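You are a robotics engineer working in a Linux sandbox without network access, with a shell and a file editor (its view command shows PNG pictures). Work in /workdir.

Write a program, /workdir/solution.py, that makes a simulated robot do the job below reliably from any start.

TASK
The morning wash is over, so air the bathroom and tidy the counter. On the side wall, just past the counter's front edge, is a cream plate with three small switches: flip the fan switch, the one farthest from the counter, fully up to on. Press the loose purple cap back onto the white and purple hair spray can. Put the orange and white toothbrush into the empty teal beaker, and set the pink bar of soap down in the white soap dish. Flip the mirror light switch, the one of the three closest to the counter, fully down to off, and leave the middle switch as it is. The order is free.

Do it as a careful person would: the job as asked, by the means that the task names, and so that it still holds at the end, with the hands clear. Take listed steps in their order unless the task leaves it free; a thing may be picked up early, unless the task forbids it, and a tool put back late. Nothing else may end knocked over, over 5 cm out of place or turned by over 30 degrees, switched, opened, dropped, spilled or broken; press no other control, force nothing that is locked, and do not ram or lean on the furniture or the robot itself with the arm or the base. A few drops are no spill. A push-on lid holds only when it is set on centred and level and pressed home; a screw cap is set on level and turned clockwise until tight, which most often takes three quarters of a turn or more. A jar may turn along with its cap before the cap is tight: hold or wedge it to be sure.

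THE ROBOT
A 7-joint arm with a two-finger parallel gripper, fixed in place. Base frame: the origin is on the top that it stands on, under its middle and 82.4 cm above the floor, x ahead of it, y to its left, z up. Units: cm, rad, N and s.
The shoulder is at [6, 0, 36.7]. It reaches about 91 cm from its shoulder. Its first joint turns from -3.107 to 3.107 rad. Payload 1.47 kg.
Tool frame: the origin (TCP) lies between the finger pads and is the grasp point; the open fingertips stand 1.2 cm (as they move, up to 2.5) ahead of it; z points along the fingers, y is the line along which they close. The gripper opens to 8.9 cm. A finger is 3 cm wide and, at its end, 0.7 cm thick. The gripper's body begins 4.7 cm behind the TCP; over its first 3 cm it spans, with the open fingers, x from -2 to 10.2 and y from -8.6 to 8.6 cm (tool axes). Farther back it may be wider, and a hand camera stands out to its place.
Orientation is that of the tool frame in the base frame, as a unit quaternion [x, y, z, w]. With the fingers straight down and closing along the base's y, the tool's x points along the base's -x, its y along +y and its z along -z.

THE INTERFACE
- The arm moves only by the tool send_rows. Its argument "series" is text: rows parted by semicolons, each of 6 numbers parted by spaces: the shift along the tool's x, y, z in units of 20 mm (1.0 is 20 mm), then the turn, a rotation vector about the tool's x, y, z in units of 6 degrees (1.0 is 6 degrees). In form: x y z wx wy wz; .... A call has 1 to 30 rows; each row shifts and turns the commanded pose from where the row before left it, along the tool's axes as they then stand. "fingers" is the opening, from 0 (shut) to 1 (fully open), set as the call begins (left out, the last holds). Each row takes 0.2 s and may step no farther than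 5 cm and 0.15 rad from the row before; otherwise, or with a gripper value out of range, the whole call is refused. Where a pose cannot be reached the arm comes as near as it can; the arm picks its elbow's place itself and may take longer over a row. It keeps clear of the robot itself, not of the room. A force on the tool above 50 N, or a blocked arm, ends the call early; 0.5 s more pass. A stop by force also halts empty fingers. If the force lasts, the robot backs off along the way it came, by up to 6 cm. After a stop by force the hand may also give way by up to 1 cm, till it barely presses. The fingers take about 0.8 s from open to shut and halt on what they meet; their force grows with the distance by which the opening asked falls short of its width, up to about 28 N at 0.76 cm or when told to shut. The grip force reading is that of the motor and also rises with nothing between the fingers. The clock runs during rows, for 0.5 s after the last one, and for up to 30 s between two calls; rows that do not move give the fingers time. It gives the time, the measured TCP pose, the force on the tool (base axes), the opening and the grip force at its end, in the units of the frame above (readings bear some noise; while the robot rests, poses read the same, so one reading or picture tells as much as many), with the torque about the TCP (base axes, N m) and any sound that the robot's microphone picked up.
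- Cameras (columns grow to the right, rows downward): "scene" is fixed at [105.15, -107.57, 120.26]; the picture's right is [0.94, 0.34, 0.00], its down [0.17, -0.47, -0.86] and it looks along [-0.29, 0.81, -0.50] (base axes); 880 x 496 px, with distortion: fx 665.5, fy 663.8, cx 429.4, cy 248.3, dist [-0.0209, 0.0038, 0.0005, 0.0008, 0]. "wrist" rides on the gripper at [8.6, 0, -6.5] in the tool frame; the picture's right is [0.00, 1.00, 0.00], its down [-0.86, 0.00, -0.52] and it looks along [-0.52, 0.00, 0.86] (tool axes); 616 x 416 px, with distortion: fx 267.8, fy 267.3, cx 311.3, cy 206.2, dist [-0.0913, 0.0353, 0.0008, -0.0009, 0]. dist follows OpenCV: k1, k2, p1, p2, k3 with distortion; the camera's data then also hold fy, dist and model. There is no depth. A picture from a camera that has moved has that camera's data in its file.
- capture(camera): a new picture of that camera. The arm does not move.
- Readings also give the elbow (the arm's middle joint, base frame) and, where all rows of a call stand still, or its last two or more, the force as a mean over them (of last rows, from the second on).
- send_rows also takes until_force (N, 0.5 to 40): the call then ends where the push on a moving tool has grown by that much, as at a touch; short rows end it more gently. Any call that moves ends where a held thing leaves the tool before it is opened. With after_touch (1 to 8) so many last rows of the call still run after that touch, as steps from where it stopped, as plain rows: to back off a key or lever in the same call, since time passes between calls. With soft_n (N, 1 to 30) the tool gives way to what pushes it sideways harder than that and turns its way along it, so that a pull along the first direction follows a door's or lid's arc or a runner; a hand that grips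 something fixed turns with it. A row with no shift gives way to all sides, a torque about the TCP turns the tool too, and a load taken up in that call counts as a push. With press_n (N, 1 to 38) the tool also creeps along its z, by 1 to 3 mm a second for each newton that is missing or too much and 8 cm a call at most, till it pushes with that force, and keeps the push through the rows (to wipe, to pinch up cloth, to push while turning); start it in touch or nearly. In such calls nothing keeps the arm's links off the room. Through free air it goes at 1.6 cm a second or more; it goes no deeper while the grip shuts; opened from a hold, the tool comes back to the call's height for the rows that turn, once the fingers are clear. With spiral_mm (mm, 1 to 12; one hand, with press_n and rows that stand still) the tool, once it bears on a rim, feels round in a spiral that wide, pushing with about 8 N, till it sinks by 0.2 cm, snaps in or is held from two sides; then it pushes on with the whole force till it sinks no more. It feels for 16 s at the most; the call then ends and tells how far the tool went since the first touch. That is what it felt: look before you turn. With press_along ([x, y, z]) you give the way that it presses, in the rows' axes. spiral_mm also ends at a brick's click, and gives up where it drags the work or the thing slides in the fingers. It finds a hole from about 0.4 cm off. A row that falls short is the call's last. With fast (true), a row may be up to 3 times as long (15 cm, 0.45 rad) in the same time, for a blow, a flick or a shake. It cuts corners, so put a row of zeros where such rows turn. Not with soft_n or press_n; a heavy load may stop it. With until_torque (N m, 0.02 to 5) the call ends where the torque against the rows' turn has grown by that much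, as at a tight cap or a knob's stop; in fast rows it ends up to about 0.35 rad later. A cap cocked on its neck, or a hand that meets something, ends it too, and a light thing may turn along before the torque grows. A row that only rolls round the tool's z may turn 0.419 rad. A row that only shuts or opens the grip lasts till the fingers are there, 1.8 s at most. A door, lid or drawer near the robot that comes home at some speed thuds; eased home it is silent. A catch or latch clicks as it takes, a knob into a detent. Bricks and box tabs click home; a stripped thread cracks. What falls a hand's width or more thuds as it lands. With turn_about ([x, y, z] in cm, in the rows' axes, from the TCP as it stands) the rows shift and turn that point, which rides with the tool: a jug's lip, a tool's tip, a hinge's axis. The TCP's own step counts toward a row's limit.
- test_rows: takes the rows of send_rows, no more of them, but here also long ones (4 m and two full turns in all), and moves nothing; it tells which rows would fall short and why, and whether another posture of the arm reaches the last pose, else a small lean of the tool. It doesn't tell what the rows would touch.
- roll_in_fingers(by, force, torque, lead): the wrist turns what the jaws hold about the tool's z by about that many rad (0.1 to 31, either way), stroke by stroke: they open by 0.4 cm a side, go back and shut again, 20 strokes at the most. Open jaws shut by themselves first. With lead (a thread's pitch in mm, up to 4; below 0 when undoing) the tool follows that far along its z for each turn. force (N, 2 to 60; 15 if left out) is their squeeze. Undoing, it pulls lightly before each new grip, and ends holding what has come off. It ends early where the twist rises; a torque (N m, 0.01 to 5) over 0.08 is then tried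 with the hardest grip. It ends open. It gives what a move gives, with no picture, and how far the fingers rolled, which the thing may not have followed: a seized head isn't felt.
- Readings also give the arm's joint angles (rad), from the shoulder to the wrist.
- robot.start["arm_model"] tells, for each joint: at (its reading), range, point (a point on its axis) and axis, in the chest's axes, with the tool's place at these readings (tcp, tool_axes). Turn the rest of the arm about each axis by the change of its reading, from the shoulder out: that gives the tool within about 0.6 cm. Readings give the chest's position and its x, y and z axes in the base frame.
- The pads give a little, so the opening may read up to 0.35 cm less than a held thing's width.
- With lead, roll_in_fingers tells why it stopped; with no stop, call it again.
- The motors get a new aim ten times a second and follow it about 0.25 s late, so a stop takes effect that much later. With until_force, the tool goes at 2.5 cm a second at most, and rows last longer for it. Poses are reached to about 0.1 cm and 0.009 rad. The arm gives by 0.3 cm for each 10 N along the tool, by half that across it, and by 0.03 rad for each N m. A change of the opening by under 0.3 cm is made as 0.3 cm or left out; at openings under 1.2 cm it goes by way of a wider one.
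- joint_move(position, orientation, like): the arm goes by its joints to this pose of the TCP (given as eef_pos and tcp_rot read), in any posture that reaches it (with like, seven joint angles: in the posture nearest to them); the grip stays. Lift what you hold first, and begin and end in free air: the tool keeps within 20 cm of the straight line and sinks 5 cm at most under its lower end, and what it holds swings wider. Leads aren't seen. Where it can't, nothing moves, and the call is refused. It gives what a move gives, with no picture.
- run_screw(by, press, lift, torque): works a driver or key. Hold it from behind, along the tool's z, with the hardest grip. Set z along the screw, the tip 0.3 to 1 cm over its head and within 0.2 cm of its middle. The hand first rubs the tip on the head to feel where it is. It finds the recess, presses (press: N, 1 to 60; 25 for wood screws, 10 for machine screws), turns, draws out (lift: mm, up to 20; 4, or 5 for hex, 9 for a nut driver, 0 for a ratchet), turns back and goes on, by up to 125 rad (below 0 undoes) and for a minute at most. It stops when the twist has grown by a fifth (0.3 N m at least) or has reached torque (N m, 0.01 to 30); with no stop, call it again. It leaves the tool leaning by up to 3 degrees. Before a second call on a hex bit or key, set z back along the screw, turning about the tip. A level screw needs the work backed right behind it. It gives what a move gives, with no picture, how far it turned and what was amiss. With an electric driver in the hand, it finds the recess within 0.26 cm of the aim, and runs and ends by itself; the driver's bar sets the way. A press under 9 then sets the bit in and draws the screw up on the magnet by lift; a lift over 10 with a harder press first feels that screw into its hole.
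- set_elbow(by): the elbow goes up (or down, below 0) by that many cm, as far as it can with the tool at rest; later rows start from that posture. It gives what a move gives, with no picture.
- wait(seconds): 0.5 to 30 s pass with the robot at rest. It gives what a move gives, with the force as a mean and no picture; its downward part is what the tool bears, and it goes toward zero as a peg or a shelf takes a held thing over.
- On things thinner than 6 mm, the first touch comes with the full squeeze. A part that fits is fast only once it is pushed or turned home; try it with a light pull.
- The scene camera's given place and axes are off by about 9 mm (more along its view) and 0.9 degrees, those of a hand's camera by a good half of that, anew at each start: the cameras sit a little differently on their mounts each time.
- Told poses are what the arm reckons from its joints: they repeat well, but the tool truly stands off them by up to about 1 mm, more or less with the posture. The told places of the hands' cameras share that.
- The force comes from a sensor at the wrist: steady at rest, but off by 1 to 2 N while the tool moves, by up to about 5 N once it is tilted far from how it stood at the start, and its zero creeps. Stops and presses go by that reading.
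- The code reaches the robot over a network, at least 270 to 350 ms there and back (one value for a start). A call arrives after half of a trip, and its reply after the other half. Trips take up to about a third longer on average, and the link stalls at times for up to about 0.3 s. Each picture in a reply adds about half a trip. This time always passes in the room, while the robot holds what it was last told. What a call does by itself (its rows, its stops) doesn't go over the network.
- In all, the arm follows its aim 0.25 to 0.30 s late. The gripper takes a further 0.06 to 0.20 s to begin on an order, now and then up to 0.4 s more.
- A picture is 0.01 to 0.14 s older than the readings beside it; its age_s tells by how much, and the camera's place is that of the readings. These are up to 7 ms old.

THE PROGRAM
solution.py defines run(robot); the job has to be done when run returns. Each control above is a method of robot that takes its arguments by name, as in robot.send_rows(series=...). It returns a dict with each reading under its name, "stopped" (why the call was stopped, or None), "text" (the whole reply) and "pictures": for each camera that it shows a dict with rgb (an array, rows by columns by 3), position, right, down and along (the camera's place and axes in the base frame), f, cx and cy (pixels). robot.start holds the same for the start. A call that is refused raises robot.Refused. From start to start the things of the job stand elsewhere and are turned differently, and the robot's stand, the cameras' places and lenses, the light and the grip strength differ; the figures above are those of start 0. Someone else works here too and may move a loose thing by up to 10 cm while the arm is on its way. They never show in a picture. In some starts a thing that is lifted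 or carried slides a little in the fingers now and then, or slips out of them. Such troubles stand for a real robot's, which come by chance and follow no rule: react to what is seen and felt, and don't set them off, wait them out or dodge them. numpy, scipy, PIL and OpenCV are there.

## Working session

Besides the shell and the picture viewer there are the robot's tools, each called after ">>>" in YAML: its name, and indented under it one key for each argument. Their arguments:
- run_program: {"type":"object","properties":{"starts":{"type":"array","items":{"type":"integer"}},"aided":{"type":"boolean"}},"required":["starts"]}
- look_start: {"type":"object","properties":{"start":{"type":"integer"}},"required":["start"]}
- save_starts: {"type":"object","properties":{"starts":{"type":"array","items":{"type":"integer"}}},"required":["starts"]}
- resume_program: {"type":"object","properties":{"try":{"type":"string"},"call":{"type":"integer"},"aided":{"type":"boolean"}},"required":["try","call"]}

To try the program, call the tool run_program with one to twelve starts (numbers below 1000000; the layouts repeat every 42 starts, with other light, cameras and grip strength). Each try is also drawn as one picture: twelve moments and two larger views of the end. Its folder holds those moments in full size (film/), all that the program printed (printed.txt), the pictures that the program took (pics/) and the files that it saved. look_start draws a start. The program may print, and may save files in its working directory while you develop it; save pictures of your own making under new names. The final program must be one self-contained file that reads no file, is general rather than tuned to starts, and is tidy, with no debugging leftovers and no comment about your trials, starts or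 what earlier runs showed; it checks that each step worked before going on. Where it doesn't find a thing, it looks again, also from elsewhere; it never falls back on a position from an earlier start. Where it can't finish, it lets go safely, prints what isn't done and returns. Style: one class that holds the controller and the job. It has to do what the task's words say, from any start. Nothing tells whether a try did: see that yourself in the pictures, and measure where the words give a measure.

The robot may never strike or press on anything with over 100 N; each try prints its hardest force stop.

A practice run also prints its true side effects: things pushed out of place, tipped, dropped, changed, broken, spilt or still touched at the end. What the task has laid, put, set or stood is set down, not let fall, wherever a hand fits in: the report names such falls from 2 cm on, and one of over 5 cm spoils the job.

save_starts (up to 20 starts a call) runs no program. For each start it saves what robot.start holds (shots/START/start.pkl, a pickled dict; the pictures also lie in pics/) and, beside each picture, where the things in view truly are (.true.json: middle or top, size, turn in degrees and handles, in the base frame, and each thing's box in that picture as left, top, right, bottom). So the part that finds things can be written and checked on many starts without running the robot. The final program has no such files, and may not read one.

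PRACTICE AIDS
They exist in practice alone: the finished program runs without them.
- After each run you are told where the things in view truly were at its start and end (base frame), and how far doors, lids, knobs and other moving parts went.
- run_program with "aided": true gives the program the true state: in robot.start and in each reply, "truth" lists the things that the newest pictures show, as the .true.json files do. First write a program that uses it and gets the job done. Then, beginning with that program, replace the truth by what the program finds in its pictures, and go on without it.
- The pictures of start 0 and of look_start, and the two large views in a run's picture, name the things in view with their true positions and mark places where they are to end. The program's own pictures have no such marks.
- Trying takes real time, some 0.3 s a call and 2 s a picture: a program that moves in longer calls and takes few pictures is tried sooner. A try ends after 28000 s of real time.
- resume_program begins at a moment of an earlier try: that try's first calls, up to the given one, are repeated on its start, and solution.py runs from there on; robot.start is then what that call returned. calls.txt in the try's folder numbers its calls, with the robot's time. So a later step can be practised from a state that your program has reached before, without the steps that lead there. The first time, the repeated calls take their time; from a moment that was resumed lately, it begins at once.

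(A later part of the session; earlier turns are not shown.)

```bash
cd /workdir; cat solution.py | sed -n 1,520p
```

```text
"""Air the bathroom and tidy the counter: two switches, the spray can's cap, the soap and the toothbrush.

Lengths are in cm and angles in rad. A pose is a pair (position, rotation matrix) in the base frame.
The room frame lies on the counter's level under the middle switch: x points into the side wall and
y runs along that wall toward the counter.
"""
import contextlib
import itertools
from types import SimpleNamespace

import cv2
import numpy as np
from scipy.optimize import least_squares
from scipy.spatial.transform import Rotation

UP = np.array([0.0, 0.0, 1.0])
FLAT = np.array([1.0, 1.0, 0.0])
NO_CHANGE = np.zeros(3), np.eye(3)

# The robot.
SHOULDER = np.array([6.0, 0.0, 36.7])
UPPER_ARM = np.array([5.25, 0.0, 29.3])
FOREARM = np.array([-7.75, 0.0, 34.25])
HAND = np.array([-7.6, 0.0, 24.68])
STRAIGHT_ELBOW = 0.3998
LIMITS = np.array([[-3.05, 3.05], [-2.02, 2.05], [-3.05, 3.05], [-0.05, 3.06], [-3.05, 3.05], [-1.65, 3.10],
                   [-3.05, 3.05]])
FULL_GAP = 8.9
FULL_STRETCH = 94.0
CAMERA_PLACE = np.array([8.6, 0.0, -6.5])
CAMERA_LEAN = 0.542
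STAND = ((-14.3, -14.0, -9), (14.3, 22.5, 10.5))
MAST = (-11.0, 17.0)

# The room, in its own frame. The hand keeps out of the boxes: wall, backsplash, sockets and the things at the back.
COUNTER_EDGE = 16.2
KEEP_OUT = (((0.6, -200, -200), (200, 200, 200)), ((-1.3, COUNTER_EDGE, -9), (9, 200, 10)),
            ((-5.5, 50, -9), (9, 200, 22)), ((-59, 43.5, -9), (-33, 200, 4.2)), ((-62, 52, -9), (-36, 200, 9)),
            ((-200, 64, -9), (9, 200, 24)), ((-200, 80, -9), (9, 200, 200)))
SWITCH_PITCH = 4.6
SWITCH_HEIGHT = 32.6
LEVER_SWING = 0.454

# The loose things: half length, half width and height. The toothbrush has its head at +x.
SIZE = {"beaker": (3.65, 3.65, 10.0), "can": (2.4, 2.4, 15.4), "dish": (6.25, 4.5, 2.4),
        "cap": (2.4, 2.4, 4.3), "soap": (4.35, 2.85, 3.0), "brush": (9.5, 0.75, 1.7)}
ROUND = ("cap", "can", "beaker")
CAP_SEAT = 12.3
DISH_FLOOR = 0.9
BEAKER_FLOOR = 0.4
HOME = {"cap": "can", "soap": "dish", "brush": "beaker"}
# The opening on the way to each thing, the one that lets it go, and those that tell that it is held.
APPROACH_GAP = {"cap": 6.4, "soap": 7.2, "brush": 2.8, "beaker": FULL_GAP}
RELEASE_GAP = {"cap": 6.2, "soap": 5.95, "brush": 3.0, "beaker": 8.6}
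HELD_GAP = {"cap": (3.7, 5.1), "soap": (4.9, 6.1), "brush": (0.25, 2.0), "beaker": (6.0, 7.6)}
# The hand and its load travel above this height. Things that are to stay are shifted by no more than NUDGE.
CRUISE = 19.0
NUDGE = 3.8

# Views of the counter: the camera's place (ahead, left, up), its yaw and its pitch from straight down. Ahead is
# toward the side wall, and counts from the shoulder for the near views and from that wall for the far ones.
NEAR_VIEWS = ((46, 0, 39, -0.5, -0.55), (48, 1, 40, 1.25, -0.55), (46, -2, 45, -1.1, 0.4), (48, -10, 50, -0.3, 0.85))
FAR_VIEWS = ((-30, -5, 45, 1.25, 0.5), (-22, -4, 42, 0, -0.1), (-36, -1, 45, -1.0, -0.3))
# The share of its outline that a picture bears out when a thing is well seen. Against that, a fit counts as a
# sighting above SEEN, and the thing counts as gone below GONE. GLIMPSED will do for the soap deep in its dish.
WELL_SEEN = {"cap": 0.8, "can": 0.75, "beaker": 0.8, "soap": 0.8, "dish": 0.9, "brush": 0.68, "plate": 0.7}
SEEN, GONE, GLIMPSED = 0.7, 0.55, 0.41
# The counter's red, green and blue, by which the camera's colour cast is told.
COUNTER_COLOUR = np.array([1.06, 1.0, 0.87])
# Colours, each bounded by lines a * red + b * blue > least over the log ratios to green: (a, b, least, ramp).
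TINTS = {"purple": ((0, 1, 0.25, 0.4), (1, -0.1, -0.03, 0.1)),
         "teal": ((-1, 0, 0.13, 0.24), (-0.2, 1, -0.2, 0.1), (0, -1, -0.25, 0.1)),
         "pink": ((1, 0.8, 0.13, 0.24), (0, 1, -0.17, 0.1), (0.7, -1, -0.03, 0.1)),
         "orange": ((1, 0.15, 0.17, 0.26), (-0.2, -1, 0.05, 0.1)),
         "floor": ((1, -0.5, 0.27, 0.2),)}


class Setback(Exception):
    """A step went wrong, or things are no longer as they were planned for."""


class Refusal(Setback):
    """The robot declined a move, and nothing has moved."""


def unit(v):
    v = np.asarray(v, float)
    return v / np.maximum(np.linalg.norm(v, axis=-1, keepdims=True), 1e-9)


def wrap(angle):
    return (angle + np.pi) % (2 * np.pi) - np.pi


def grid(*axes):
    return [a.ravel() for a in np.meshgrid(*axes, indexing="ij")]


def spin(axis, angle):
    """Rotation matrices about the axis numbered 0, 1 or 2."""
    angle = np.asarray(angle, float)
    i, j = (axis + 1) % 3, (axis + 2) % 3
    R = np.zeros(angle.shape + (3, 3))
    R[..., axis, axis] = 1
    R[..., i, i] = R[..., j, j] = np.cos(angle)
    R[..., j, i] = np.sin(angle)
    R[..., i, j] = -np.sin(angle)
    return R


def turned(vector):
    return Rotation.from_rotvec(vector).as_matrix()


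def turn_between(first, second):
    return Rotation.from_matrix(first.T @ second).as_rotvec()


def frame(z, x):
    z = unit(z)
    x = unit(x - z * (x @ z))
    return np.column_stack([x, np.cross(z, x), z])


def pointing(yaw, tilt):
    """Fingers down with the camera on the side of yaw, then swung toward that side by tilt."""
    return spin(2, yaw) @ spin(1, -np.asarray(tilt)) @ np.diag([1.0, -1.0, -1.0])


def compose(outer, inner):
    return outer[0] + (outer[1] @ inner[0][..., None])[..., 0], outer[1] @ inner[1]


def invert(pose):
    return -pose[1].T @ pose[0], pose[1].T


def stacked(poses):
    return tuple(np.array(part) for part in zip(*poses))


def picked(poses, index):
    return poses[0][index], poses[1][index]


def raised(pose, height):
    return pose[0] + np.multiply.outer(height, UP), pose[1]


def resting(name, spot, yaw, tip=0.0):
    """The pose of a thing that rests on a spot, turned by yaw and tipped over by a number of quarter turns."""
    _, width, height = SIZE[name]
    R = spin(2, yaw) @ spin(1, np.multiply(tip, np.pi / 2))
    return raised((spot - R[..., 2] * height / 2, R), np.where(np.mod(tip, 2), width, height / 2))


def stances(name, spot, may_lie):
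    """The poses in which a thing is sought on a spot; the cap may also lie on its side."""
    if name == "cap" and may_lie:
        return list(zip(*resting(name, spot, np.arange(5) * np.pi / 4, np.array([1, 1, 1, 1, 0]))))
    turn = 0.1 if name in ROUND else 2 * np.pi if name == "brush" else np.pi
    return [(spot, R) for R in spin(2, np.arange(0, turn, np.pi / 12))]


def middle_of(name, pose):
    return pose[0] + pose[1][:, 2] * SIZE[name][2] / 2


def is_upright(pose):
    return pose[1][2, 2] > 0.9


def kind_of(name, pose):
    """A cap that isn't upright is seen and handled in ways of its own."""
    return "fallen cap" if name == "cap" and not is_upright(pose) else name


def bearing(point):
    return np.arctan2(point[..., 1], point[..., 0] - SHOULDER[0])


def heading(R):
    return np.arctan2(R[1, 0], R[0, 0])


def arm_at(q):
    """The tool's position and orientation, the elbow and the wrist at the joint angles q."""
    turns = list(itertools.accumulate((spin(1 if i % 2 else 2, q[..., i]) for i in range(7)), np.matmul))
    elbow = SHOULDER + turns[2] @ UPPER_ARM
    wrist = elbow + turns[3] @ FOREARM
    return wrist + turns[5] @ HAND, turns[6] @ spin(2, np.pi), elbow, wrist


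def postures(p, R, samples=41):
    """For each tool pose the most relaxed joint angles, and their strain (inf: out of reach)."""
    q7 = np.linspace(-2.9, 2.9, samples)
    R6 = R[:, None] @ spin(2, -q7 - np.pi)
    wrist = p[:, None] - R6 @ HAND - SHOULDER
    upper, fore = np.linalg.norm(UPPER_ARM), np.linalg.norm(FOREARM)
    bend = ((wrist ** 2).sum(-1) - upper ** 2 - fore ** 2) / (2 * upper * fore)
    q4 = STRAIGHT_ELBOW + np.arccos(np.clip(bend, -1, 1))
    in_forearm = spin(1, -q4) @ UPPER_ARM + FOREARM
    in_hand = np.einsum("...ji,...j->...i", R6, wrist)
    sine = -in_hand[..., 1] / in_forearm[..., 0]
    possible = np.tile((abs(bend) <= 1) & (abs(sine) <= 1), 4)
    twist = np.arcsin(np.clip(sine, -1, 1))
    angles = []
    for q5 in (twist, wrap(np.pi - twist)):
        q6 = wrap(np.arctan2(in_forearm[..., 0] * np.cos(q5), in_forearm[..., 2])
                  - np.arctan2(in_hand[..., 0], in_hand[..., 2]))
        R3 = R6 @ spin(1, -q6) @ spin(2, -q5) @ spin(1, -q4)
        for s in (1, -1):
            q1 = np.arctan2(s * R3[..., 1, 2], s * R3[..., 0, 2])
            q2 = s * np.arccos(np.clip(R3[..., 2, 2], -1, 1))
            q3 = np.arctan2(s * R3[..., 2, 1], -s * R3[..., 2, 0])
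            angles.append(np.stack([q1, q2, q3, q4, q5, q6, q7 + 0 * q4], -1))
    q = np.concatenate(angles, 1)
    margin = np.minimum(q - LIMITS[:, 0], LIMITS[:, 1] - q).min(-1)
    strain = (0.5 * wrap(q[..., 0] - bearing(p)[:, None]) ** 2 + q ** 2 @ [0, 0, 0.5, 0, 0.2, 0, 0.05]
              + 4 * np.clip(0.4 - margin, 0, 1) + 5 * np.clip(0.85 - q[..., 3], 0, 1))
    strain[~possible | (margin < 0.05)] = np.inf
    return q[np.arange(len(p)), strain.argmin(1)], strain.min(1)


def fingertip(gap):
    """How far the fingertips stand ahead of the TCP at this opening."""
    return np.sqrt(5.5 ** 2 - (gap / 2 - 0.87) ** 2) - 2.96


def finger_balls(gap):
    """Balls (x, y, z, radius) that fill the fingers, in the tool frame."""
    tip = fingertip(gap)
    return np.array([(x, s * (gap / 2 + 0.35), tip - 0.35, 0.35) for s in (1, -1) for x in (-1.15, 0, 1.15)]
                    + [(x, s * (gap / 2 + 0.6), tip - z, 0.65) for s in (1, -1) for x in (-0.9, 0.9)
                       for z in (1.7, 3.0, 4.3)])


def hand_balls(gap):
    """Balls that fill the rest of the hand: links, body, camera and wrist."""
    links = np.linspace((gap / 2 + 0.8, fingertip(gap) - 4.9), (4.7 + 0.355 * gap, -3.7 - 0.38 * gap), 5)
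    balls = [(x, s * y, z, 0.9) for s in (1, -1) for x in (-0.4, 0.4) for y, z in links]
    for z, half in ((-5.2, 1.8), (-8, 2.3), (-11, 2.9), (-14, 3.2)):
        balls += [(x, y, z, 0.5) for x in (-half, half) for y in (-4.6, -2.3, 0, 2.3, 4.6)]
        balls += [(0, y, z, 0.5) for y in (-4.7, 4.7)]
    balls += [(-4.8, y, z, 1.0) for y in (-1.2, 1.2) for z in (-8.7, -11)]
    balls += [(9.2, 0, -7.5, 1.9), (6.3, 0, -9.7, 1.2), (0, -4.6, -16.5, 1.2)]
    balls += [(0, 0, z, 4.0) for z in (-17, -21, -25)]
    return np.array(balls)


def thing_balls(name):
    """Balls that fill a loose thing, in its own frame."""
    length, width, height = SIZE[name]
    if name == "brush":
        return np.array([(x, 0, 0.7, 0.7) for x in np.linspace(-8.8, 8.8, 12)])
    around = np.arange(12) * np.pi / 6
    bulge = 1.0 if name in ROUND else 0.6
    x, y = (np.sign(v) * abs(v) ** bulge for v in (np.cos(around), np.sin(around)))
    return np.array([((length - 0.5) * a, (width - 0.5) * b, z, 0.5)
                     for a, b in zip(x, y) for z in (0.5, height - 0.5)])


def box_distance(points, low, high):
    d = np.maximum(np.asarray(low) - points, points - np.asarray(high))
    return np.linalg.norm(np.maximum(d, 0), axis=-1) + np.minimum(d.max(-1), 0)


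def post_distance(points, foot, radius, top):
    side = np.hypot(points[..., 0] - foot[0], points[..., 1] - foot[1]) - radius
    above = points[..., 2] - top
    return np.hypot(np.maximum(side, 0), np.maximum(above, 0)) + np.minimum(np.maximum(side, above), 0)


def new_view(picture):
    """A picture of the hand's camera, freed of distortion, with the camera's pose."""
    height, width = picture["rgb"].shape[:2]
    lens = np.array([[picture["f"], 0, picture["cx"]], [0, picture["fy"], picture["cy"]], [0, 0, 1]])
    wide = lens + [[0, 0, 36], [0, 0, 24], [0, 0, 0]]
    u, v = cv2.initUndistortRectifyMap(lens, np.array(picture["dist"], float), None, wide, (width + 72, height + 48),
                                       cv2.CV_32FC1)
    rgb = cv2.remap(picture["rgb"], u, v, cv2.INTER_CUBIC, borderMode=cv2.BORDER_REPLICATE)
    axes = np.column_stack([picture["right"], picture["down"], picture["along"]])
    return SimpleNamespace(rgb=rgb, lens=wide, pose=(np.array(picture["position"], float), axes), fields={},
                           clear=np.uint8((u > 2) & (u < width - 3) & (v > 2) & (v < height - 3)))


def project(view, points):
    """The pixels of points, and their depths."""
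    seen = (points - view.pose[0]) @ (view.lens @ view.pose[1].T).T
    return seen[..., :2] / np.maximum(seen[..., 2:], 0.01), seen[..., 2]


def sample(image, pixels):
    flat = np.float32(pixels).reshape(-1, pixels.shape[-2], 2).clip(-9, 9999)
    return cv2.remap(image, flat, None, cv2.INTER_LINEAR).reshape(pixels.shape[:-1] + image.shape[2:])


def white_balance(views):
    """Gains for red, green and blue that give the brightest wide surface in sight, the counter, its true colour."""
    pixels = np.vstack([view.rgb[(view.clear > 0) & (view.rgb.max(2) < 250)] for view in views])
    gains = COUNTER_COLOUR / np.median(pixels[pixels.sum(1) >= np.percentile(pixels.sum(1), 90)], 0)
    return gains / gains.min()


def log_colours(rgb):
    """Brightness, and red and blue against green, all on a log scale, so that light and shade matter little."""
    red, green, blue = np.log(cv2.GaussianBlur(np.float32(rgb), (0, 0), 0.7) + 12).transpose(2, 0, 1)
    return (red + green + blue) / 3, red - green, blue - green


def tint(view, colour):
    """For each pixel, from 0 to 1, how surely it has this colour."""
    if colour not in view.fields:
        _, red, blue = log_colours(np.minimum(view.rgb * view.gains, 255))
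        sides = [0.5 + (a * red + b * blue - least) / ramp for a, b, least, ramp in TINTS[colour]]
        view.fields[colour] = np.min(sides, 0).clip(0, 1)
    return view.fields[colour]


def edge_field(view, colour, blur):
    """A vector for each pixel that is of unit length on an edge and fades within blur pixels of it.

    With a colour it points out of the patches of that colour; without, it has twice the angle of any edge's normal.
    """
    if (colour, blur) not in view.fields:
        if blur:
            field = cv2.GaussianBlur(edge_field(view, colour, 0), (0, 0), blur) * np.float32(2.5 * blur + 0.5)
        elif colour:
            field = -np.dstack(np.gradient(tint(view, colour))[::-1])
        else:
            slopes = np.array(np.gradient(np.array(log_colours(view.rgb)), axis=(1, 2)))
            grain = np.median(np.hypot(*slopes)[:, view.clear > 0], axis=1)
            slopes /= np.hypot(2.2 * grain, 0.007)[:, None, None]
            dy, dx = np.take_along_axis(slopes, np.hypot(*slopes).argmax(0)[None, None], 1)[:, 0]
            crest = cv2.Canny(np.int16(100 * dx), np.int16(100 * dy), 60, 100, L2gradient=True) > 0
            field = np.dstack([dx ** 2 - dy ** 2, 2 * dx * dy]) * (crest / (dx ** 2 + dy ** 2 + 1))[..., None]
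        view.fields[colour, blur] = np.float32(field if blur else field * view.clear[..., None])
    return view.fields[colour, blur]


def mount_error(views):
    """How the camera truly sits on the hand, as a pose in its told frame: so that rays to matched features meet."""
    sift, found = cv2.SIFT_create(contrastThreshold=0.012, enable_precise_upscale=True), []
    for view in views:
        spots, looks = sift.detectAndCompute(cv2.cvtColor(view.rgb, cv2.COLOR_RGB2GRAY), view.clear)
        found.append((unit(np.array([(*spot.pt, 1) for spot in spots]) @ np.linalg.inv(view.lens).T), looks))
    told = stacked([view.pose for view in views])
    matches = [(i, j, found[i][0][best.queryIdx], found[j][0][best.trainIdx])
               for i, j in itertools.combinations(range(len(views)), 2) if np.linalg.norm(told[0][i] - told[0][j]) > 4
               for best, second in cv2.BFMatcher().knnMatch(found[i][1], found[j][1], k=2)
               if best.distance < 0.8 * second.distance]
    if len(matches) < 20:
        raise Setback("the views have too little in common")
    i, j, first, second = stacked(matches)
    usual = np.repeat([1.5, 0.03], 3)

    def misses(error):
        p, R = compose(told, (error[:3], turned(error[3:])))
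        a, b, baseline = (R[i] @ first[..., None])[..., 0], (R[j] @ second[..., None])[..., 0], p[j] - p[i]
        spread = np.sqrt((np.cross(a, baseline) ** 2 + np.cross(b, baseline) ** 2).sum(1))
        return views[0].lens[0, 0] * (np.cross(a, b) * baseline).sum(1) / spread

    def refined(error):
        for limit, scale in ((14, 2), (3, 0.7), (1.5, 0.3)):
            good = abs(misses(error)) < limit
            error = least_squares(lambda e: np.r_[misses(e)[good], e / usual], error, loss="cauchy", f_scale=scale,
                                  x_scale=usual).x
        return error

    guesses = np.vstack([np.zeros(6), np.eye(6)[:3], -np.eye(6)[:3]])
    error = min(map(refined, guesses), key=lambda e: np.log1p(np.minimum(misses(e) ** 2 / 0.09, 25)).sum())
    return error[:3], turned(error[3:])


def counter_edge(views):
    """The line on the counter's level beyond which the floor shows: its heading with the counter on the left, how
    far to the left of the shoulder it runs, and what length of it is seen ahead of the robot's stand."""
    x, y = np.meshgrid(np.arange(-30, 90, 0.5), np.arange(-80, 80, 0.5), indexing="ij")
    pixels = [project(view, SHOULDER * FLAT + np.dstack([x, y, 0 * x]))[0] for view in views]
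    floor = np.fmax.reduce([np.where(sample(view.clear, at), sample(tint(view, "floor"), at), np.nan)
                            for view, at in zip(views, pixels)])
    dx, dy = np.nan_to_num(np.gradient(floor))

    def best_line(angle):
        c, s = np.cos(angle), np.sin(angle)
        across = (dx * s - dy * c) / 2 * (x * c + y * s > 8)
        strips = np.bincount(np.int32(4 * (y * c - x * s) + 600.5).ravel(), across.ravel(), 1200)
        lengths = np.convolve(strips, np.hanning(11), "same")[440:580]
        return lengths.max(), angle, lengths.argmax() / 4 - 40

    angle = max(map(best_line, np.radians(np.arange(-100, 101, 1.5))))[1]
    length, angle, left = max(map(best_line, angle + np.radians(np.arange(-2, 2, 0.1))))
    return angle, left, length


def ring(length, width, corner, z, x=0.0):
    """Points round a level rectangle with rounded corners, given by its half sides."""
    angle = (np.arange(32) + 0.5) * np.pi / 16
    c, s = np.cos(angle), np.sin(angle)
    return np.c_[x + np.sign(c) * (length - corner) + corner * c, np.sign(s) * (width - corner) + corner * s, z + 0 * c]


def lathe(*profile):
    return np.vstack([ring(r, r, r, z) for r, z in profile])


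def rod(z, *profile):
    """Points round a rod that lies along x, from its half width and half height at places along it."""
    circle = ring(1, 1, 1, 0)[::2, [2, 0, 1]]
    return np.vstack([circle * [0, width, height] + [x, 0, z] for x, width, height in profile])


def outline(points, pixels, count):
    """Evenly spread marks on a convex part's outline: points of the part, and outward normals in the picture."""
    corners = cv2.convexHull(np.float32(pixels), returnPoints=False)[:, 0]
    corners = np.r_[corners, corners[0]]
    sides = np.diff(pixels[corners], axis=0)
    lengths = np.linalg.norm(sides, axis=1) + 1e-6
    ends = np.cumsum(lengths)
    along = (np.arange(count) + 0.5) * ends[-1] / count
    i = np.searchsorted(ends, along)
    share = ((ends[i] - along) / lengths[i])[:, None]
    normals = sides[i, ::-1] * [1, -1] / lengths[i, None]
    return share * points[corners[i]] + (1 - share) * points[corners[i + 1]], normals


def support(view, marks, poses, slack):
    """For each pose, how many of the marks lie on fitting edges of the picture, give or take slack cm."""
    total = np.zeros(len(poses[0]))
    for points, normals, colour in marks:
        pixels, depth = project(view, poses[0][:, None] + points @ poses[1].transpose(0, 2, 1))
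        blur = 2 ** int(np.clip(np.log2(slack * view.lens[0, 0] / max(depth.mean(), 1)) + 0.5, 0, 4))
        u, v = normals.T
        wanted = normals if colour else np.c_[u * u - v * v, 2 * u * v]
        total += (sample(edge_field(view, colour, blur), pixels) * wanted).sum(-1).clip(-0.3, 1).sum(1)
    return total


def end_shade(view, middle, axis):
    """How bright the end of the cap that faces along axis looks against its flank, on a log scale."""
    axes = frame(axis, view.pose[0] - middle)
    angle, z = grid(np.linspace(-0.9, 0.9, 7), (-1, 0, 1))
    patches = lathe((0.5, 2.15), (1.1, 2.15), (1.6, 2.15)), np.c_[2.2 * np.cos(angle), 2.2 * np.sin(angle), z]
    end, flank = (np.median(sample(view.rgb, project(view, middle + patch @ axes.T)[0])[:, 2]) for patch in patches)
    return np.log((end + 12) / (flank + 12))


# What is seen of each thing: convex parts, each with its points, its colour (None: any edge) and its number of marks.
PARTS = {
    "cap": [(lathe((1.4, 0), (2.15, 4.3)), "purple", 32), (lathe((2.2, 0), (2.2, 4.3)), None, 40)],
    "fallen cap": [(lathe((2.1, 0.15), (2.1, 4.15)), "purple", 32), (lathe((2.2, 0), (2.2, 4.3)), None, 40)],
    "can": [(lathe((2.3, 0), (2.3, 11.45), (1.85, 13.55)), None, 60), (lathe((1.5, 14.2)), None, 24),
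            (lathe((0.8, 15.15)), None, 16)],
    "beaker": [(lathe((2.65, 0), (3.65, 10)), "teal", 56), (lathe((3.52, 10)), None, 28)],
    "soap": [(np.vstack([ring(4.42 - inset, 2.85 - inset, 2.35 - inset, z)
                         for inset, z in ((1, 0), (0.3, 0.5), (0, 1.5), (0.3, 2.5), (1, 3))]), "pink", 56)],
    "dish": [(ring(6.2, 4.45, 2.45, 2.5), None, 64)]
    + [(ring(0.05, 2.2, 0.05, 0.7, x), None, 6) for x in (-3.1, -1.04, 1.04, 3.1)],
    "brush": [(rod(0.8, (-6.9, 0.72, 0.45), (-4, 0.84, 0.55), (-0.1, 0.6, 0.4)), "orange", 36),
              (rod(0.8, (0, 0.5, 0.35), (6.4, 0.3, 0.25)), None, 14),
              (rod(0.9, (6.5, 0.5, 0.6), (9.3, 0.5, 0.6)), None, 12)],
    "plate": [(ring(8.2, 5.83, 0.1, -0.2)[:, [2, 0, 1]], None, 60)]
    + [(ring(0.36, 0.36, 0.36, -0.2, y)[:, [2, 0, 1]] + 4.76 * UP, None, 10) for y in (-4.66, 0, 4.66)],
    "lever": [(np.transpose(grid(ends, (-0.41, 0.41), (-0.35, 0.35))), None, 10) for ends in ((-2.3, -0.5), (-2.3,))],
}


class BathroomJob:
    """Holds the robot's controller, what is known of the room, and the steps of the job."""

    def __init__(self, robot):
        self.robot = robot
        self.reading = robot.start
        self.mount_error = NO_CHANGE
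        self.gains = white_balance([new_view(robot.start["pictures"]["wrist"])])
        self.room = None
        self.switch_height = SWITCH_HEIGHT
        self.things = {}
        self.last_seen = {}
        self.false_alarms = dict.fromkeys(SIZE, 0)
        self.lost = set()
        self.stowed = set()
        self.cap_locked = False
        self.origins = {}
        self.balked = []
        self.held = None
        self.grip = None

    # ---- The arm ----

    @property
    def tool(self):
        return np.array(self.reading["eef_pos"]), Rotation.from_quat(self.reading["tcp_rot"]).as_matrix()

    @property
    def joints(self):
        return np.array(self.reading["joint angles"])

    @property
    def gap(self):
        return self.reading["opening"]

    def command(self, control, **arguments):
        """Give the robot an order; tells whether it was stopped. Notices a held thing that is gone."""
        try:
            self.reading = getattr(self.robot, control)(**arguments)
        except self.robot.Refused as refusal:
            raise Refusal(f"the robot refused a move ({refusal})") from None
        name = self.held
        if name and not HELD_GAP[name][0] < self.gap < HELD_GAP[name][1]:
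            self.held = None
            self.forget(name, self.tool[0])
            raise Setback(f"the {name} slipped out of the fingers")
        return bool(self.reading["stopped"])

    def rest(self, seconds=0.5):
        """Let the arm settle; gives the mean force on the tool."""
        self.command("wait", seconds=seconds)
        return np.array(self.reading["ft_force"])
```

```bash
cd /workdir; cat solution.py | sed -n 520,1000p
```

```text
    def set_gap(self, gap):
        self.command("send_rows", series="0 0 0 0 0 0", fingers=float(np.clip(gap / FULL_GAP, 0, 1)))
        self.rest()

    def glide(self, *poses, pace=1.5, touch=None, **options):
        """Go straight through the poses, by pace cm a row; tells whether a force stopped the tool."""
        rows, (p0, R0) = [], self.tool
        for p, R in poses:
            turn = turn_between(R0, R)
            count = max(1, int(np.ceil(max(np.linalg.norm(p - p0) / pace, np.linalg.norm(turn) / 0.07))))
            for i in range(count):
                shift = (R0 @ turned(turn * i / count)).T @ (p - p0) / count
                rows.append(" ".join(f"{v:.4f}" for v in np.r_[shift / 2, turn / count / np.radians(6)]))
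            p0, R0 = p, R
        if touch:
            options["until_force"] = touch
        stopped = any(self.command("send_rows", series="; ".join(rows[i:i + 30]), **options)
                      for i in range(0, len(rows), 30))
        self.rest()
        return stopped

    def bear_down(self, *poses):
        """Press lightly downward while going through the poses; gives the force on the tool at the end."""
        self.glide(*poses, pace=0.4, press_n=5.5, press_along=(-self.tool[1][2]).tolist())
        return self.rest(1.0)

    def is_at(self, pose, slack):
        p, R = self.tool
        return np.linalg.norm(p - pose[0]) < slack and np.linalg.norm(turn_between(R, pose[1])) < slack / 8

    def move(self, *poses, pace=0.5, touch=6):
        """Go through the poses without touching anything, and make sure that the last one is reached."""
        stopped = self.glide(*poses, pace=pace, touch=touch)
        if not stopped and not self.is_at(poses[-1], 0.15) and self.is_at(poses[-1], 2.0):
            stopped = self.glide(poses[-1], pace=pace, touch=touch)
        if stopped or not self.is_at(poses[-1], 0.5):
            self.balked.append(poses[-1])
            raise Setback("the hand met something on its way" if stopped else "the arm fell short of its aim")

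    def swing(self, q, halvings=4):
        """Go by the joints to these joint angles. A step that is refused is made in two halves."""
        p, R = arm_at(q)[:2]
        try:
            if self.command("joint_move", position=p.tolist(), orientation=Rotation.from_matrix(R).as_quat().tolist(),
                            like=q.tolist()):
                raise Setback("the arm was stopped on its way")
        except Refusal:
            if not halvings:
                raise
            self.swing((self.joints + q) / 2, halvings - 1)
            self.swing(q, halvings - 1)

    def moving_balls(self):
        """Balls that fill the hand and what it holds, in the tool frame."""
        balls = [finger_balls(self.gap), hand_balls(self.gap)]
        if self.held:
            load = thing_balls(self.held)
            balls.append(np.c_[self.grip[0] + load[:, :3] @ self.grip[1].T, load[:, 3]])
        return np.vstack(balls)

    def rise(self):
        """Go straight up till the hand and its load are above all that stands on the counter."""
        (p, R), balls = self.tool, self.moving_balls()
        lift = CRUISE - (p[2] + balls[:, :3] @ R[2] - balls[:, 3]).min()
        if lift > 3:
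            self.glide(raised(self.tool, 3), pace=0.5, touch=15)
        if lift > 1.5:
            self.glide(raised((p, R), lift))

    def travel(self, goal):
        """Bring the tool, with whatever it holds, to a pose in free air, and the arm into a relaxed posture."""
        end, strain = postures(*stacked([goal]), 121)
        if not np.isfinite(strain[0]):
            raise Setback("a pose is out of reach")
        self.rise()
        self.balked.append(goal)
        for q in self.route(self.joints, end[0]):
            self.swing(q)
        self.balked.pop()
        self.rest()

    def route(self, start, end):
        """Postures that lead from start to end. The arm lifts and folds on the way as much as it needs to."""
        t = np.linspace(0, 1, 25)[:, None]
        balls, best = self.moving_balls(), (-np.inf, None)
        detours = zip(*grid((0, 0.1, 0.2, 0.35, 0.5, 0.8, -0.25, -0.5, -0.8), (0, 0.2, 0.5, -0.3, -0.7)))
        for lift, fold in sorted(detours, key=lambda detour: np.abs(detour).sum()):
            q = start + t * (end - start) + np.sin(np.pi * t) * [0, -lift, 0, fold, 0, 0, 0]
            q = np.clip(q, LIMITS[:, 0], LIMITS[:, 1])
            p, R = arm_at(q)[:2]
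            height = (p[:, None, 2] + R[:, 2] @ balls[:, :3].T - balls[:, 3]).min(1)
            room = np.min([self.clearance(p, R, balls, self.things), self.arm_clearance(q, {}),
                           height - CRUISE + 5], 0)
            if room.min() > best[0]:
                steps = max(1 + int(abs(end - start).max() / 1.2), 4 if lift or fold else 1)
                best = room.min(), q[np.linspace(0, 24, steps + 1).astype(int)[1:]]
            if room.min() > min(3.0, room[0] - 0.3, room[-1] - 0.3):
                break
        if best[0] < min(0.5, room[0] - 0.3):
            raise Setback("there is no free way for the arm")
        return best[1]

    # ---- Room to move ----

    def others(self, *names):
        return {name: pose for name, pose in self.things.items() if name not in names}

    def distance(self, points, things):
        """How far points are from the robot's own base, from the fixtures and from the given things."""
        found = [box_distance(points, *STAND), post_distance(points, SHOULDER, 7, 42),
                 post_distance(points, MAST, 5, 120)]
        if self.room is not None:
            in_room = (points - self.room[0]) @ self.room[1]
            found += [box_distance(in_room, *box) for box in KEEP_OUT]
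        for name, (p, R) in things.items():
            length, width, height = SIZE[name]
            if name in ROUND and is_upright((p, R)):
                found.append(post_distance(points, p, width, p[2] + height))
            else:
                found.append(box_distance((points - p) @ R, (-length, -width, 0), (length, width, height)))
        return np.min(found, 0)

    def clearance(self, p, R, balls, things, floor=True):
        """For each pose, the room that balls riding on it have."""
        points = p[:, None] + balls[:, :3] @ R.transpose(0, 2, 1)
        room = self.distance(points, things)
        return ((np.minimum(room, points[..., 2]) if floor else room) - balls[:, 3]).min(1)

    def arm_clearance(self, q, things):
        """For each posture, the room that wrist, forearm and elbow have."""
        elbow, wrist = arm_at(q)[2:]
        forearm = wrist[:, None] + np.linspace(0, 1, 6)[:, None] * (elbow - wrist)[:, None]
        return np.minimum(self.distance(forearm, things), forearm[..., 2]).min(1) - 5.5

    def effort(self, poses, gap, things, lift):
        """How hard it is to come straight down to each tool pose from lift above it; inf where it can't be done."""
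        room = np.minimum(self.clearance(*poses, hand_balls(gap), things),
                          self.clearance(*poses, finger_balls(gap), things, floor=False))
        cost, ok = np.full(len(room), np.inf), room > 0.4
        if ok.any():
            p, R = picked(poses, ok)
            (low, strain), (high, strain_high) = postures(p, R), postures(p + lift * UP, R)
            room = np.min([room[ok], self.arm_clearance(low, things), self.arm_clearance(high, things)], 0)
            total = (np.maximum(strain, strain_high) + 2 * np.clip(abs(high - low).max(1) - 1.1, 0, 9)
                     + 1.5 * np.clip(2.2 - room, 0, 9) ** 2)
            for p0, R0 in self.balked:
                total += (np.linalg.norm((p - p0) * FLAT, axis=1) < 2.5) * np.where((R * R0).sum((1, 2)) > 2.9, 6, 3)
            cost[ok] = np.where(room > 0.4, total, np.inf)
        return cost

    # ---- Seeing ----

    def view_of(self, picture, with_load=False):
        """The view in a picture just taken, with the hand struck out, and its load too unless that is wanted."""
        view = new_view(picture)
        view.pose, view.gains = compose(view.pose, self.mount_error), self.gains
        (p, R), balls = self.tool, np.vstack([finger_balls(self.gap), hand_balls(self.gap)])
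        for pixel, depth, radius in zip(*project(view, p + balls[:, :3] @ R.T), balls[:, 3]):
            if depth > 3:
                cv2.circle(view.clear, np.int32(pixel).tolist(), int((radius + 0.45) * view.lens[0, 0] / depth), 0, -1)
        for points, _, _ in PARTS[self.held] if self.held and not with_load else ():
            p, R = compose(self.tool, self.grip)
            hull = cv2.convexHull(np.int32(project(view, p + points @ R.T)[0].clip(-3000, 3000)))
            cv2.polylines(cv2.fillConvexPoly(view.clear, hull, 0), [hull], True, 0, 24)
        return view

    def capture(self, with_load=False):
        return self.view_of(self.robot.capture(camera="wrist")["pictures"]["wrist"], with_load)

    def marks(self, name, pose, view, things=None):
        """The marks on a thing's outlines, part by part; if things are given, only those that are in plain sight."""
        (p, R), found = pose, []
        for points, colour, count in PARTS[kind_of(name, pose)]:
            pixels, depth = project(view, p + points @ R.T)
            if depth.min() < 2:
                continue
            points, normals = outline(points, pixels, count)
            placed = p + points @ R.T
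            shown = sample(view.clear, project(view, placed)[0]) > 0
            if things is not None and shown.any():
                rays = placed + np.linspace(0.02, 0.75, 32)[:, None, None] * (view.pose[0] - placed)
                shown &= self.distance(rays, things).min(0) > 0.15
            if shown.any():
                found.append((points[shown], normals[shown], colour))
        return found

    def rate(self, name, pose, views, things):
        """How well the visible marks bear a pose out, and how many whole outlines they amount to."""
        marks = [self.marks(name, pose, view, things) for view in views]
        count = sum(len(part[0]) for seen in marks for part in seen)
        score = sum(support(view, seen, stacked([pose]), 0.1)[0] for view, seen in zip(views, marks))
        return score / max(count, 1) / WELL_SEEN[name], count / sum(part[2] for part in PARTS[name])

    def fit(self, name, pose, views, things, steps=(0.8, 0.4, 0.15, 0.05)):
        """Fit a thing to the views from a pose nearby. Gives the pose and its two ratings."""
        for step in steps:
            span = np.arange(-2, 3) * step
            x, y, w = grid(span, span, (0.0,) if name in ROUND and abs(pose[1][2, 2]) > 0.9 else span)
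            z, yaw = (w, 0 * w) if name == "plate" else (0 * w, w / SIZE[name][0])
            poses = pose[0] + np.c_[x, y, z], spin(2, yaw) @ pose[1]
            score = sum(support(view, self.marks(name, pose, view, things), poses, 0.6 * step) for view in views)
            pose = picked(poses, (score - 0.01 * (x ** 2 + y ** 2 + w ** 2)).argmax())
        return pose, *self.rate(name, pose, views, things)

    def search(self, name, views, things, height=0.0, least=SEEN):
        """Look for a thing at a height all over the counter. Gives the pose that the views bear out best, or None."""
        (origin, axes), colour = self.room, PARTS[name][0][1]
        x, y = grid(np.arange(-6, 6.1), np.arange(-6, 6.1))
        rough = []
        for cell in zip(*grid(np.arange(-81, 0, 12), np.arange(COUNTER_EDGE + 6, 60, 12), [height])):
            middle = origin + axes @ cell
            spots = middle + np.c_[x, y, 0 * x] @ axes.T
            spots = spots[self.distance(spots + UP, things) > min(SIZE[name][1], 2) - 1.5]
            useful = [view for view in views if len(spots) and (not colour or sample(
                tint(view, colour), project(view, spots + 0.6 * SIZE[name][2] * UP)[0]).max() > 0.5)]
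            for p, R in stances(name, middle, not height) if useful else ():
                poses = spots + p - middle, np.tile(R, (len(spots), 1, 1))
                score = sum(support(view, self.marks(name, (p, R), view), poses, 0.5) for view in useful)
                rough.append((score.max(), picked(poses, score.argmax())))
        fits = [self.fit(name, pose, views, things) for _, pose in sorted(rough, key=lambda found: -found[0])[:10]]
        fits = [(quality * share / (share + 0.5), pose) for pose, quality, share in fits
                if quality > least and share > 0.75]
        return max(fits, key=lambda found: found[0])[1] if fits else None

    def filled_dish(self, views):
        """Look for the dish round the soap, which hides its floor. Gives the dish's pose, or None."""
        soap = self.search("soap", views, self.others("soap"), DISH_FLOOR, GLIMPSED)
        if not soap:
            return None
        pose, quality, share = self.fit("dish", raised(soap, -DISH_FLOOR), views, {**self.things, "soap": soap})
        if quality < SEEN or share < 0.5:
            return None
        self.things["soap"] = soap
        return pose

    def recognise(self, name, views):
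        """Find a thing in the views, in its home or on the counter. Tells whether it is there."""
        pose, home = None, self.things.get(HOME.get(name))
        self.things.pop(name, None)
        if name in ("cap", "can") and not self.held == "cap":
            on_can = self.search("cap", views, self.others("cap", "can"), CAP_SEAT)
            if on_can:
                self.things.update(cap=on_can, can=raised(on_can, -CAP_SEAT))
                return True
        elif name == "soap" and home:
            pose, quality, share = self.fit(name, raised(home, DISH_FLOOR), views, self.others("dish"))
            pose = pose if quality > GLIMPSED and share > 0.6 else None
        elif name == "brush" and home:
            mouth = home[0] + lathe(*[(r, SIZE["beaker"][2]) for r in np.sqrt(np.arange(0.2, 10, 0.4))])
            if max(sample(tint(view, "orange") * view.clear, project(view, mouth)[0]).mean() for view in views) > 0.02:
                pose = home[0] + SIZE["brush"][0] * UP, spin(1, -np.pi / 2)
        pose = pose or self.search(name, views, self.things)
        if not pose and name == "dish" and self.held != "soap":
            pose = self.filled_dish(views)
        if pose and name == "cap" and (name in self.last_seen or not is_upright(pose)):
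            pose = self.examine_cap(middle_of(name, pose) * FLAT)
        if pose:
            self.things[name] = pose
        return name in self.things

    def forget(self, name, place):
        """A thing is no longer where it was known to be; it will be looked for around this place."""
        for gone in [name] + [inside for inside in self.stowed if HOME[inside] == name]:
            self.things.pop(gone, None)
            self.last_seen[gone] = place * FLAT

    def look(self):
        """Take a view, and bring what is known of the things near the hand up to date."""
        view = self.capture()
        for name, known in self.others(*self.stowed).items():
            if np.linalg.norm(known[0] - view.pose[0]) < 42:
                in_sight = self.rate(name, known, [view], self.others(name))[1]
                pose, quality, share = self.fit(name, known, [view], self.others(name))
                if quality > SEEN and share > 0.7:
                    self.things[name] = pose
                elif min(in_sight, share) > 0.35 and quality < GONE * 0.75 ** self.false_alarms[name]:
                    self.forget(name, known[0])
        return view

    def sag(self):
        """How far the held thing is seen to have slid down in the fingers; 0 where that isn't clear."""
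        view, sags = self.capture(with_load=True), np.r_[0, np.arange(0.6, 2.3, 0.1)]
        poses = [raised(compose(self.tool, self.grip), -sag) for sag in sags]
        quality = [self.rate(self.held, pose, [view], None)[0] for pose in poses]
        return sags[np.argmax(quality)] if max(quality) > quality[0] + 0.25 else 0.0

    def check_beaker(self, off):
        """Make sure that the held brush stands in the beaker.

        It must not have sunk to the counter's level, and the beaker's colour has to show between the fingers.
        """
        view, place = self.capture(), self.things["beaker"][0]
        hull = cv2.convexHull(np.int32(project(view, place + PARTS["beaker"][0][0])[0].clip(-3000, 3000)))
        teal = tint(view, "teal") * cv2.fillConvexPoly(np.zeros_like(view.clear), hull, 1)
        middle = int(view.lens[0, 2])
        if (off < -BEAKER_FLOOR or teal[:, middle - 25:middle + 25].sum() < 200) and not self.false_alarms["beaker"]:
            self.forget("beaker", place)
            raise Setback("the beaker is no longer where it was")

    # ---- Going to look ----

    def views_from(self, origin, along, vantages):
        """Views from vantages, which are given in a level frame with this origin and heading."""
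        views = []
        for *place, yaw, pitch in vantages:
            R = pointing(along + yaw, pitch + CAMERA_LEAN)
            with contextlib.suppress(Setback):
                self.travel((origin + spin(2, along) @ place - R @ CAMERA_PLACE, R))
                views.append(self.capture())
        return views

    def go_over(self, spot, side=UP):
        """Bring the camera to a clear view of a spot on the counter, as nearly from this side as it can."""
        yaw, slant = grid(np.arange(12) * np.pi / 6, np.linspace(-0.6, 0.6, 7))
        # A load hides the middle of the picture, so the spot is then kept nearer to the picture's top.
        off_middle, lowest = (0.43, 40) if self.held else (0.2, 33)
        R, balls = pointing(yaw, slant - off_middle + CAMERA_LEAN), self.moving_balls()
        height = np.maximum(lowest, CRUISE + 1 - (R[:, 2] @ (balls[:, :3] - CAMERA_PLACE).T - balls[:, 3]).min(1))
        sight = height[:, None] * (UP - np.tan(slant)[:, None] * spin(2, yaw)[:, :, 0])
        p = spot * FLAT + sight - R @ CAMERA_PLACE
        tall = {name: pose for name, pose in self.things.items() if np.linalg.norm((pose[0] - spot) * FLAT) > 3}
        leeway = self.distance(spot * FLAT + np.linspace(0.15, 0.8, 10)[:, None, None] * sight, tall).min(0)
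        cost = (self.effort((p, R), self.gap, self.things, 0) - 10 * unit(sight) @ side
                + 0.6 * np.clip(4 - leeway, 0, 9) + 0.3 * abs(postures(p, R)[0] - self.joints).max(1))
        self.travel(picked((p, R), cost.argmin()))

    def examine_cap(self, spot):
        """Look from all sides at a cap that may have fallen. Gives its pose, told by its dark open end, or None."""
        views = []
        for side in spin(2, np.arange(6) * np.pi / 3)[:, :, 0]:
            with contextlib.suppress(Setback):
                self.go_over(spot, side)
                views.append(self.capture())
        fits = [self.fit("cap", pose, views, self.things) for pose in stances("cap", spot, True) if views]
        (p, R), quality, share = max(fits, key=lambda found: found[1], default=(NO_CHANGE, 0, 0))
        if quality < GONE or share < 0.75:
            return None
        middle, divide = middle_of("cap", (p, R)), -0.1 if is_upright((p, R)) else -0.7
        closed = sum(end * (end_shade(view, middle, end * R[:, 2]) - divide) for view in views for end in (1, -1)
                     if 0.3 < end * R[:, 2] @ unit(view.pose[0] - middle) < 0.93
                     and self.rate("cap", (p, R), [view], self.things)[1] > 0.75)
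        return (p, R) if closed >= 0 else (2 * middle - p, R @ spin(1, np.pi))

    def find(self, name):
        """Look for a thing from above: first where it was last, then all along the counter. Tells if it is found."""
        origin, axes = self.room
        sweep = [origin + axes @ (x, y, 0) for y in (28, 46) for x in (-12, -32, -52)]
        missed = name not in self.things
        if not missed:
            self.last_seen[name] = self.things[name][0] * FLAT
        last = self.last_seen.get(name, sweep[0])
        for spot in [last, *sorted(sweep, key=lambda spot: np.linalg.norm(spot - last)), last]:
            try:
                self.go_over(spot)
            except Setback:
                continue
            if self.recognise(name, [self.look()]):
                self.false_alarms[name] += missed and np.linalg.norm(self.things[name][0] - last) < 0.7
                return True
        return False

    def find_missing(self):
        """Look for every thing whose place isn't known, other than those already sought in vain."""
        for name in SIZE:
            if name not in {*self.things, *self.lost, self.held} and not self.find(name):
                self.lost.add(name)

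    def find_room(self, views):
        """Place the room by the counter's front edge and the switch plate. Tells whether both are seen."""
        along, left, length = counter_edge(views)
        axes = spin(2, along)
        starts = [SHOULDER * FLAT + axes @ (ahead, left - COUNTER_EDGE, SWITCH_HEIGHT) for ahead in range(55, 105, 2)]
        fits = [self.fit("plate", (start, axes), views, None) for start in starts]
        (p, R), quality, share = max(fits, key=lambda found: found[1] * min(found[2], 1))
        if length > 18 and quality > SEEN and share > 0.7:
            self.room, self.switch_height = (p * FLAT, R), p[2]
        return self.room is not None

    def survey(self):
        """Find the room and the things in it, and learn from the same views how the camera sits and sees."""
        self.mount_error = NO_CHANGE
        foot, views = SHOULDER * FLAT, [self.capture()]
        p, R = self.tool
        for roll in (np.pi, np.pi / 2, -np.pi / 2):
            if counter_edge(views)[2] < 18:
                views += self.views_from(p, heading(R) + roll, [(*abs(CAMERA_PLACE), 0, -CAMERA_LEAN)])
        along, _, length = counter_edge(views)
        if length < 18:
            raise Setback("the counter's edge is not to be seen")
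        views = self.views_from(foot, along, NEAR_VIEWS)
        if len(views) < 2:
            raise Setback("the arm can't get to where it sees the counter")
        for vantage in ((50, -20, 45, -0.2, 1.1), (50, -5, 48, -0.6, 1.0)):
            if not self.find_room(views):
                views += self.views_from(foot, along, [vantage])
        if not self.find_room(views):
            raise Setback("the switch plate is not to be seen")
        toward_wall = self.room[1][:, 0]
        views += self.views_from(foot + toward_wall * ((self.room[0] - foot) @ toward_wall), along, FAR_VIEWS)
        self.mount_error, self.gains = mount_error(views), white_balance(views)
        for view in views:
            view.pose, view.gains = compose(view.pose, self.mount_error), self.gains
        self.find_room(views)
        for name in SIZE:
            self.recognise(name, views)

    def lever_state(self, lever):
        """Look at the plate from close by, place it anew, and tell whether a lever is up (1) or down (-1)."""
        for aside, above in ((0.1, 7), (-0.15, 9), (0.25, 4)):
            plate = raised(self.room, self.switch_height)
            reach = np.linalg.norm((plate[0] - SHOULDER) * FLAT)
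            vantage = min(reach - 24, 72), 0, self.switch_height + above, aside * lever, 1.2
            for view in self.views_from(SHOULDER * FLAT, bearing(plate[0]), [vantage]):
                (p, R), quality, share = self.fit("plate", plate, [view], None, (0.4, 0.3, 0.12, 0.04))
                up, down = (support(view, self.marks("lever", pose, view), stacked([pose]), 0.05)[0] / 20 for pose in
                            ((p + SWITCH_PITCH * lever * R[:, 1], R @ spin(1, way * LEVER_SWING)) for way in (1, -1)))
                if quality > SEEN and share > 0.6 and abs(up - down) > 0.15:
                    self.room, self.switch_height = (p * FLAT, R), p[2]
                    return 1 if up > down else -1
        raise Setback("the lever can't be made out")

    # ---- Choosing grips and places ----

    @staticmethod
    def holds(name):
        """The tool poses, in the thing's frame, that grip it, and how much each is to be avoided."""
        if name == "cap":
            tilt, height = grid(np.radians(np.arange(-20, 61, 5)), (4.0, 4.7))
            return (np.outer(height, UP), pointing(0 * tilt, tilt)), 0.5 * tilt ** 2 + 0.6 * (height - 4.0)
        if name == "fallen cap":
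            tilt = np.radians(np.arange(-180, 180, 10))
            R = np.vstack([pointing(0 * tilt, tilt), pointing(0, -np.pi / 2) @ spin(2, [np.pi / 2, -np.pi / 2])])
            return (np.outer(SIZE["cap"][2] / 2 - 0.9 * R[:, 2, 2], UP) - R[:, :, 2], R), np.zeros(len(R))
        if name == "beaker":
            tilt = np.radians(np.arange(-15, 61, 15))
            return (np.outer(9.3 + 0 * tilt, UP), pointing(0 * tilt, tilt)), 0.5 * tilt ** 2
        if name == "soap":
            along, side, tilt = grid((0.0,), (0.0,), np.radians(np.arange(-30, 49, 6)))
            lowest, gap, inset, avoid = 0.55 - 0.4 * abs(tilt), 5.5, 0.9, 1.5 * tilt ** 2
        else:
            along, side, tilt = grid((-5, -2.5, 0, 3, 4, 5), (0, np.pi), np.radians((-30, -20, 0, 20, 30, 40, 50)))
            lowest, gap, inset, avoid = 0.0, 1.0, 0.5, 0.5 * tilt ** 2 + 0.3 * (along == 3)
        R = pointing(side, tilt)
        # The spot of the pads that is to meet the thing lies toward the corner that hangs lowest.
        spot = np.outer(np.clip(4 * tilt, -1, 1), [inset - 1.5, 0, 0]) + (fingertip(gap) - inset) * UP
        x = along - (R @ spot[..., None])[:, 0, 0]
        return (np.c_[x, 0 * x, lowest + fingertip(gap) * np.cos(tilt) + 1.5 * abs(np.sin(tilt))], R), avoid

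    @staticmethod
    def alike(name, pose):
        """The poses that leave a thing looking as it does in this one."""
        yaw = np.arange(0, 2 * np.pi, np.pi / 18 if name in ROUND else 2 * np.pi if name == "brush" else np.pi)
        return np.tile(pose[0], (len(yaw), 1)), pose[1] @ spin(2, yaw)

    @staticmethod
    def nearest_alike(name, pose, wanted):
        """The pose that looks like this one and is turned most nearly as wanted."""
        R = pose[1].T @ wanted
        yaw = np.arctan2(R[1, 0] - R[0, 1], R[0, 0] + R[1, 1])
        yaw = yaw if name in ROUND else 0 if name == "brush" else np.pi * np.round(yaw / np.pi)
        return pose[0], pose[1] @ spin(2, yaw)

    def homes(self, name, things):
        """The poses in which a thing is put away."""
        if name == "cap":
            return self.alike(name, raised(things["can"], CAP_SEAT))
        if name == "soap":
            return self.alike(name, raised(things["dish"], DISH_FLOOR))
        lean, yaw = grid((-0.2, 0.0, 0.2), np.arange(18) * np.pi / 9)
        R = spin(2, yaw) @ spin(1, lean - np.pi / 2)
        foot = things["beaker"][0] + BEAKER_FLOOR * UP - 4 * R[:, :, 0] * FLAT
        return foot + R @ [SIZE["brush"][0], 0, -0.5], R

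    def handling(self, name, things, poses, holds, home=False):
        """How hard it is to take or leave a thing with each of the holds (rows) at each of the poses (columns)."""
        around = {other: pose for other, pose in things.items() if other != name}
        beside = {other: pose for other, pose in around.items() if not home or other != HOME[name]}
        h, i = grid(np.arange(len(holds[0])), np.arange(len(poses[0])))
        tools = compose(picked(poses, i), picked(holds, h))
        cost = self.effort(tools, (RELEASE_GAP if home else APPROACH_GAP)[name], around if name == "brush" else beside,
```

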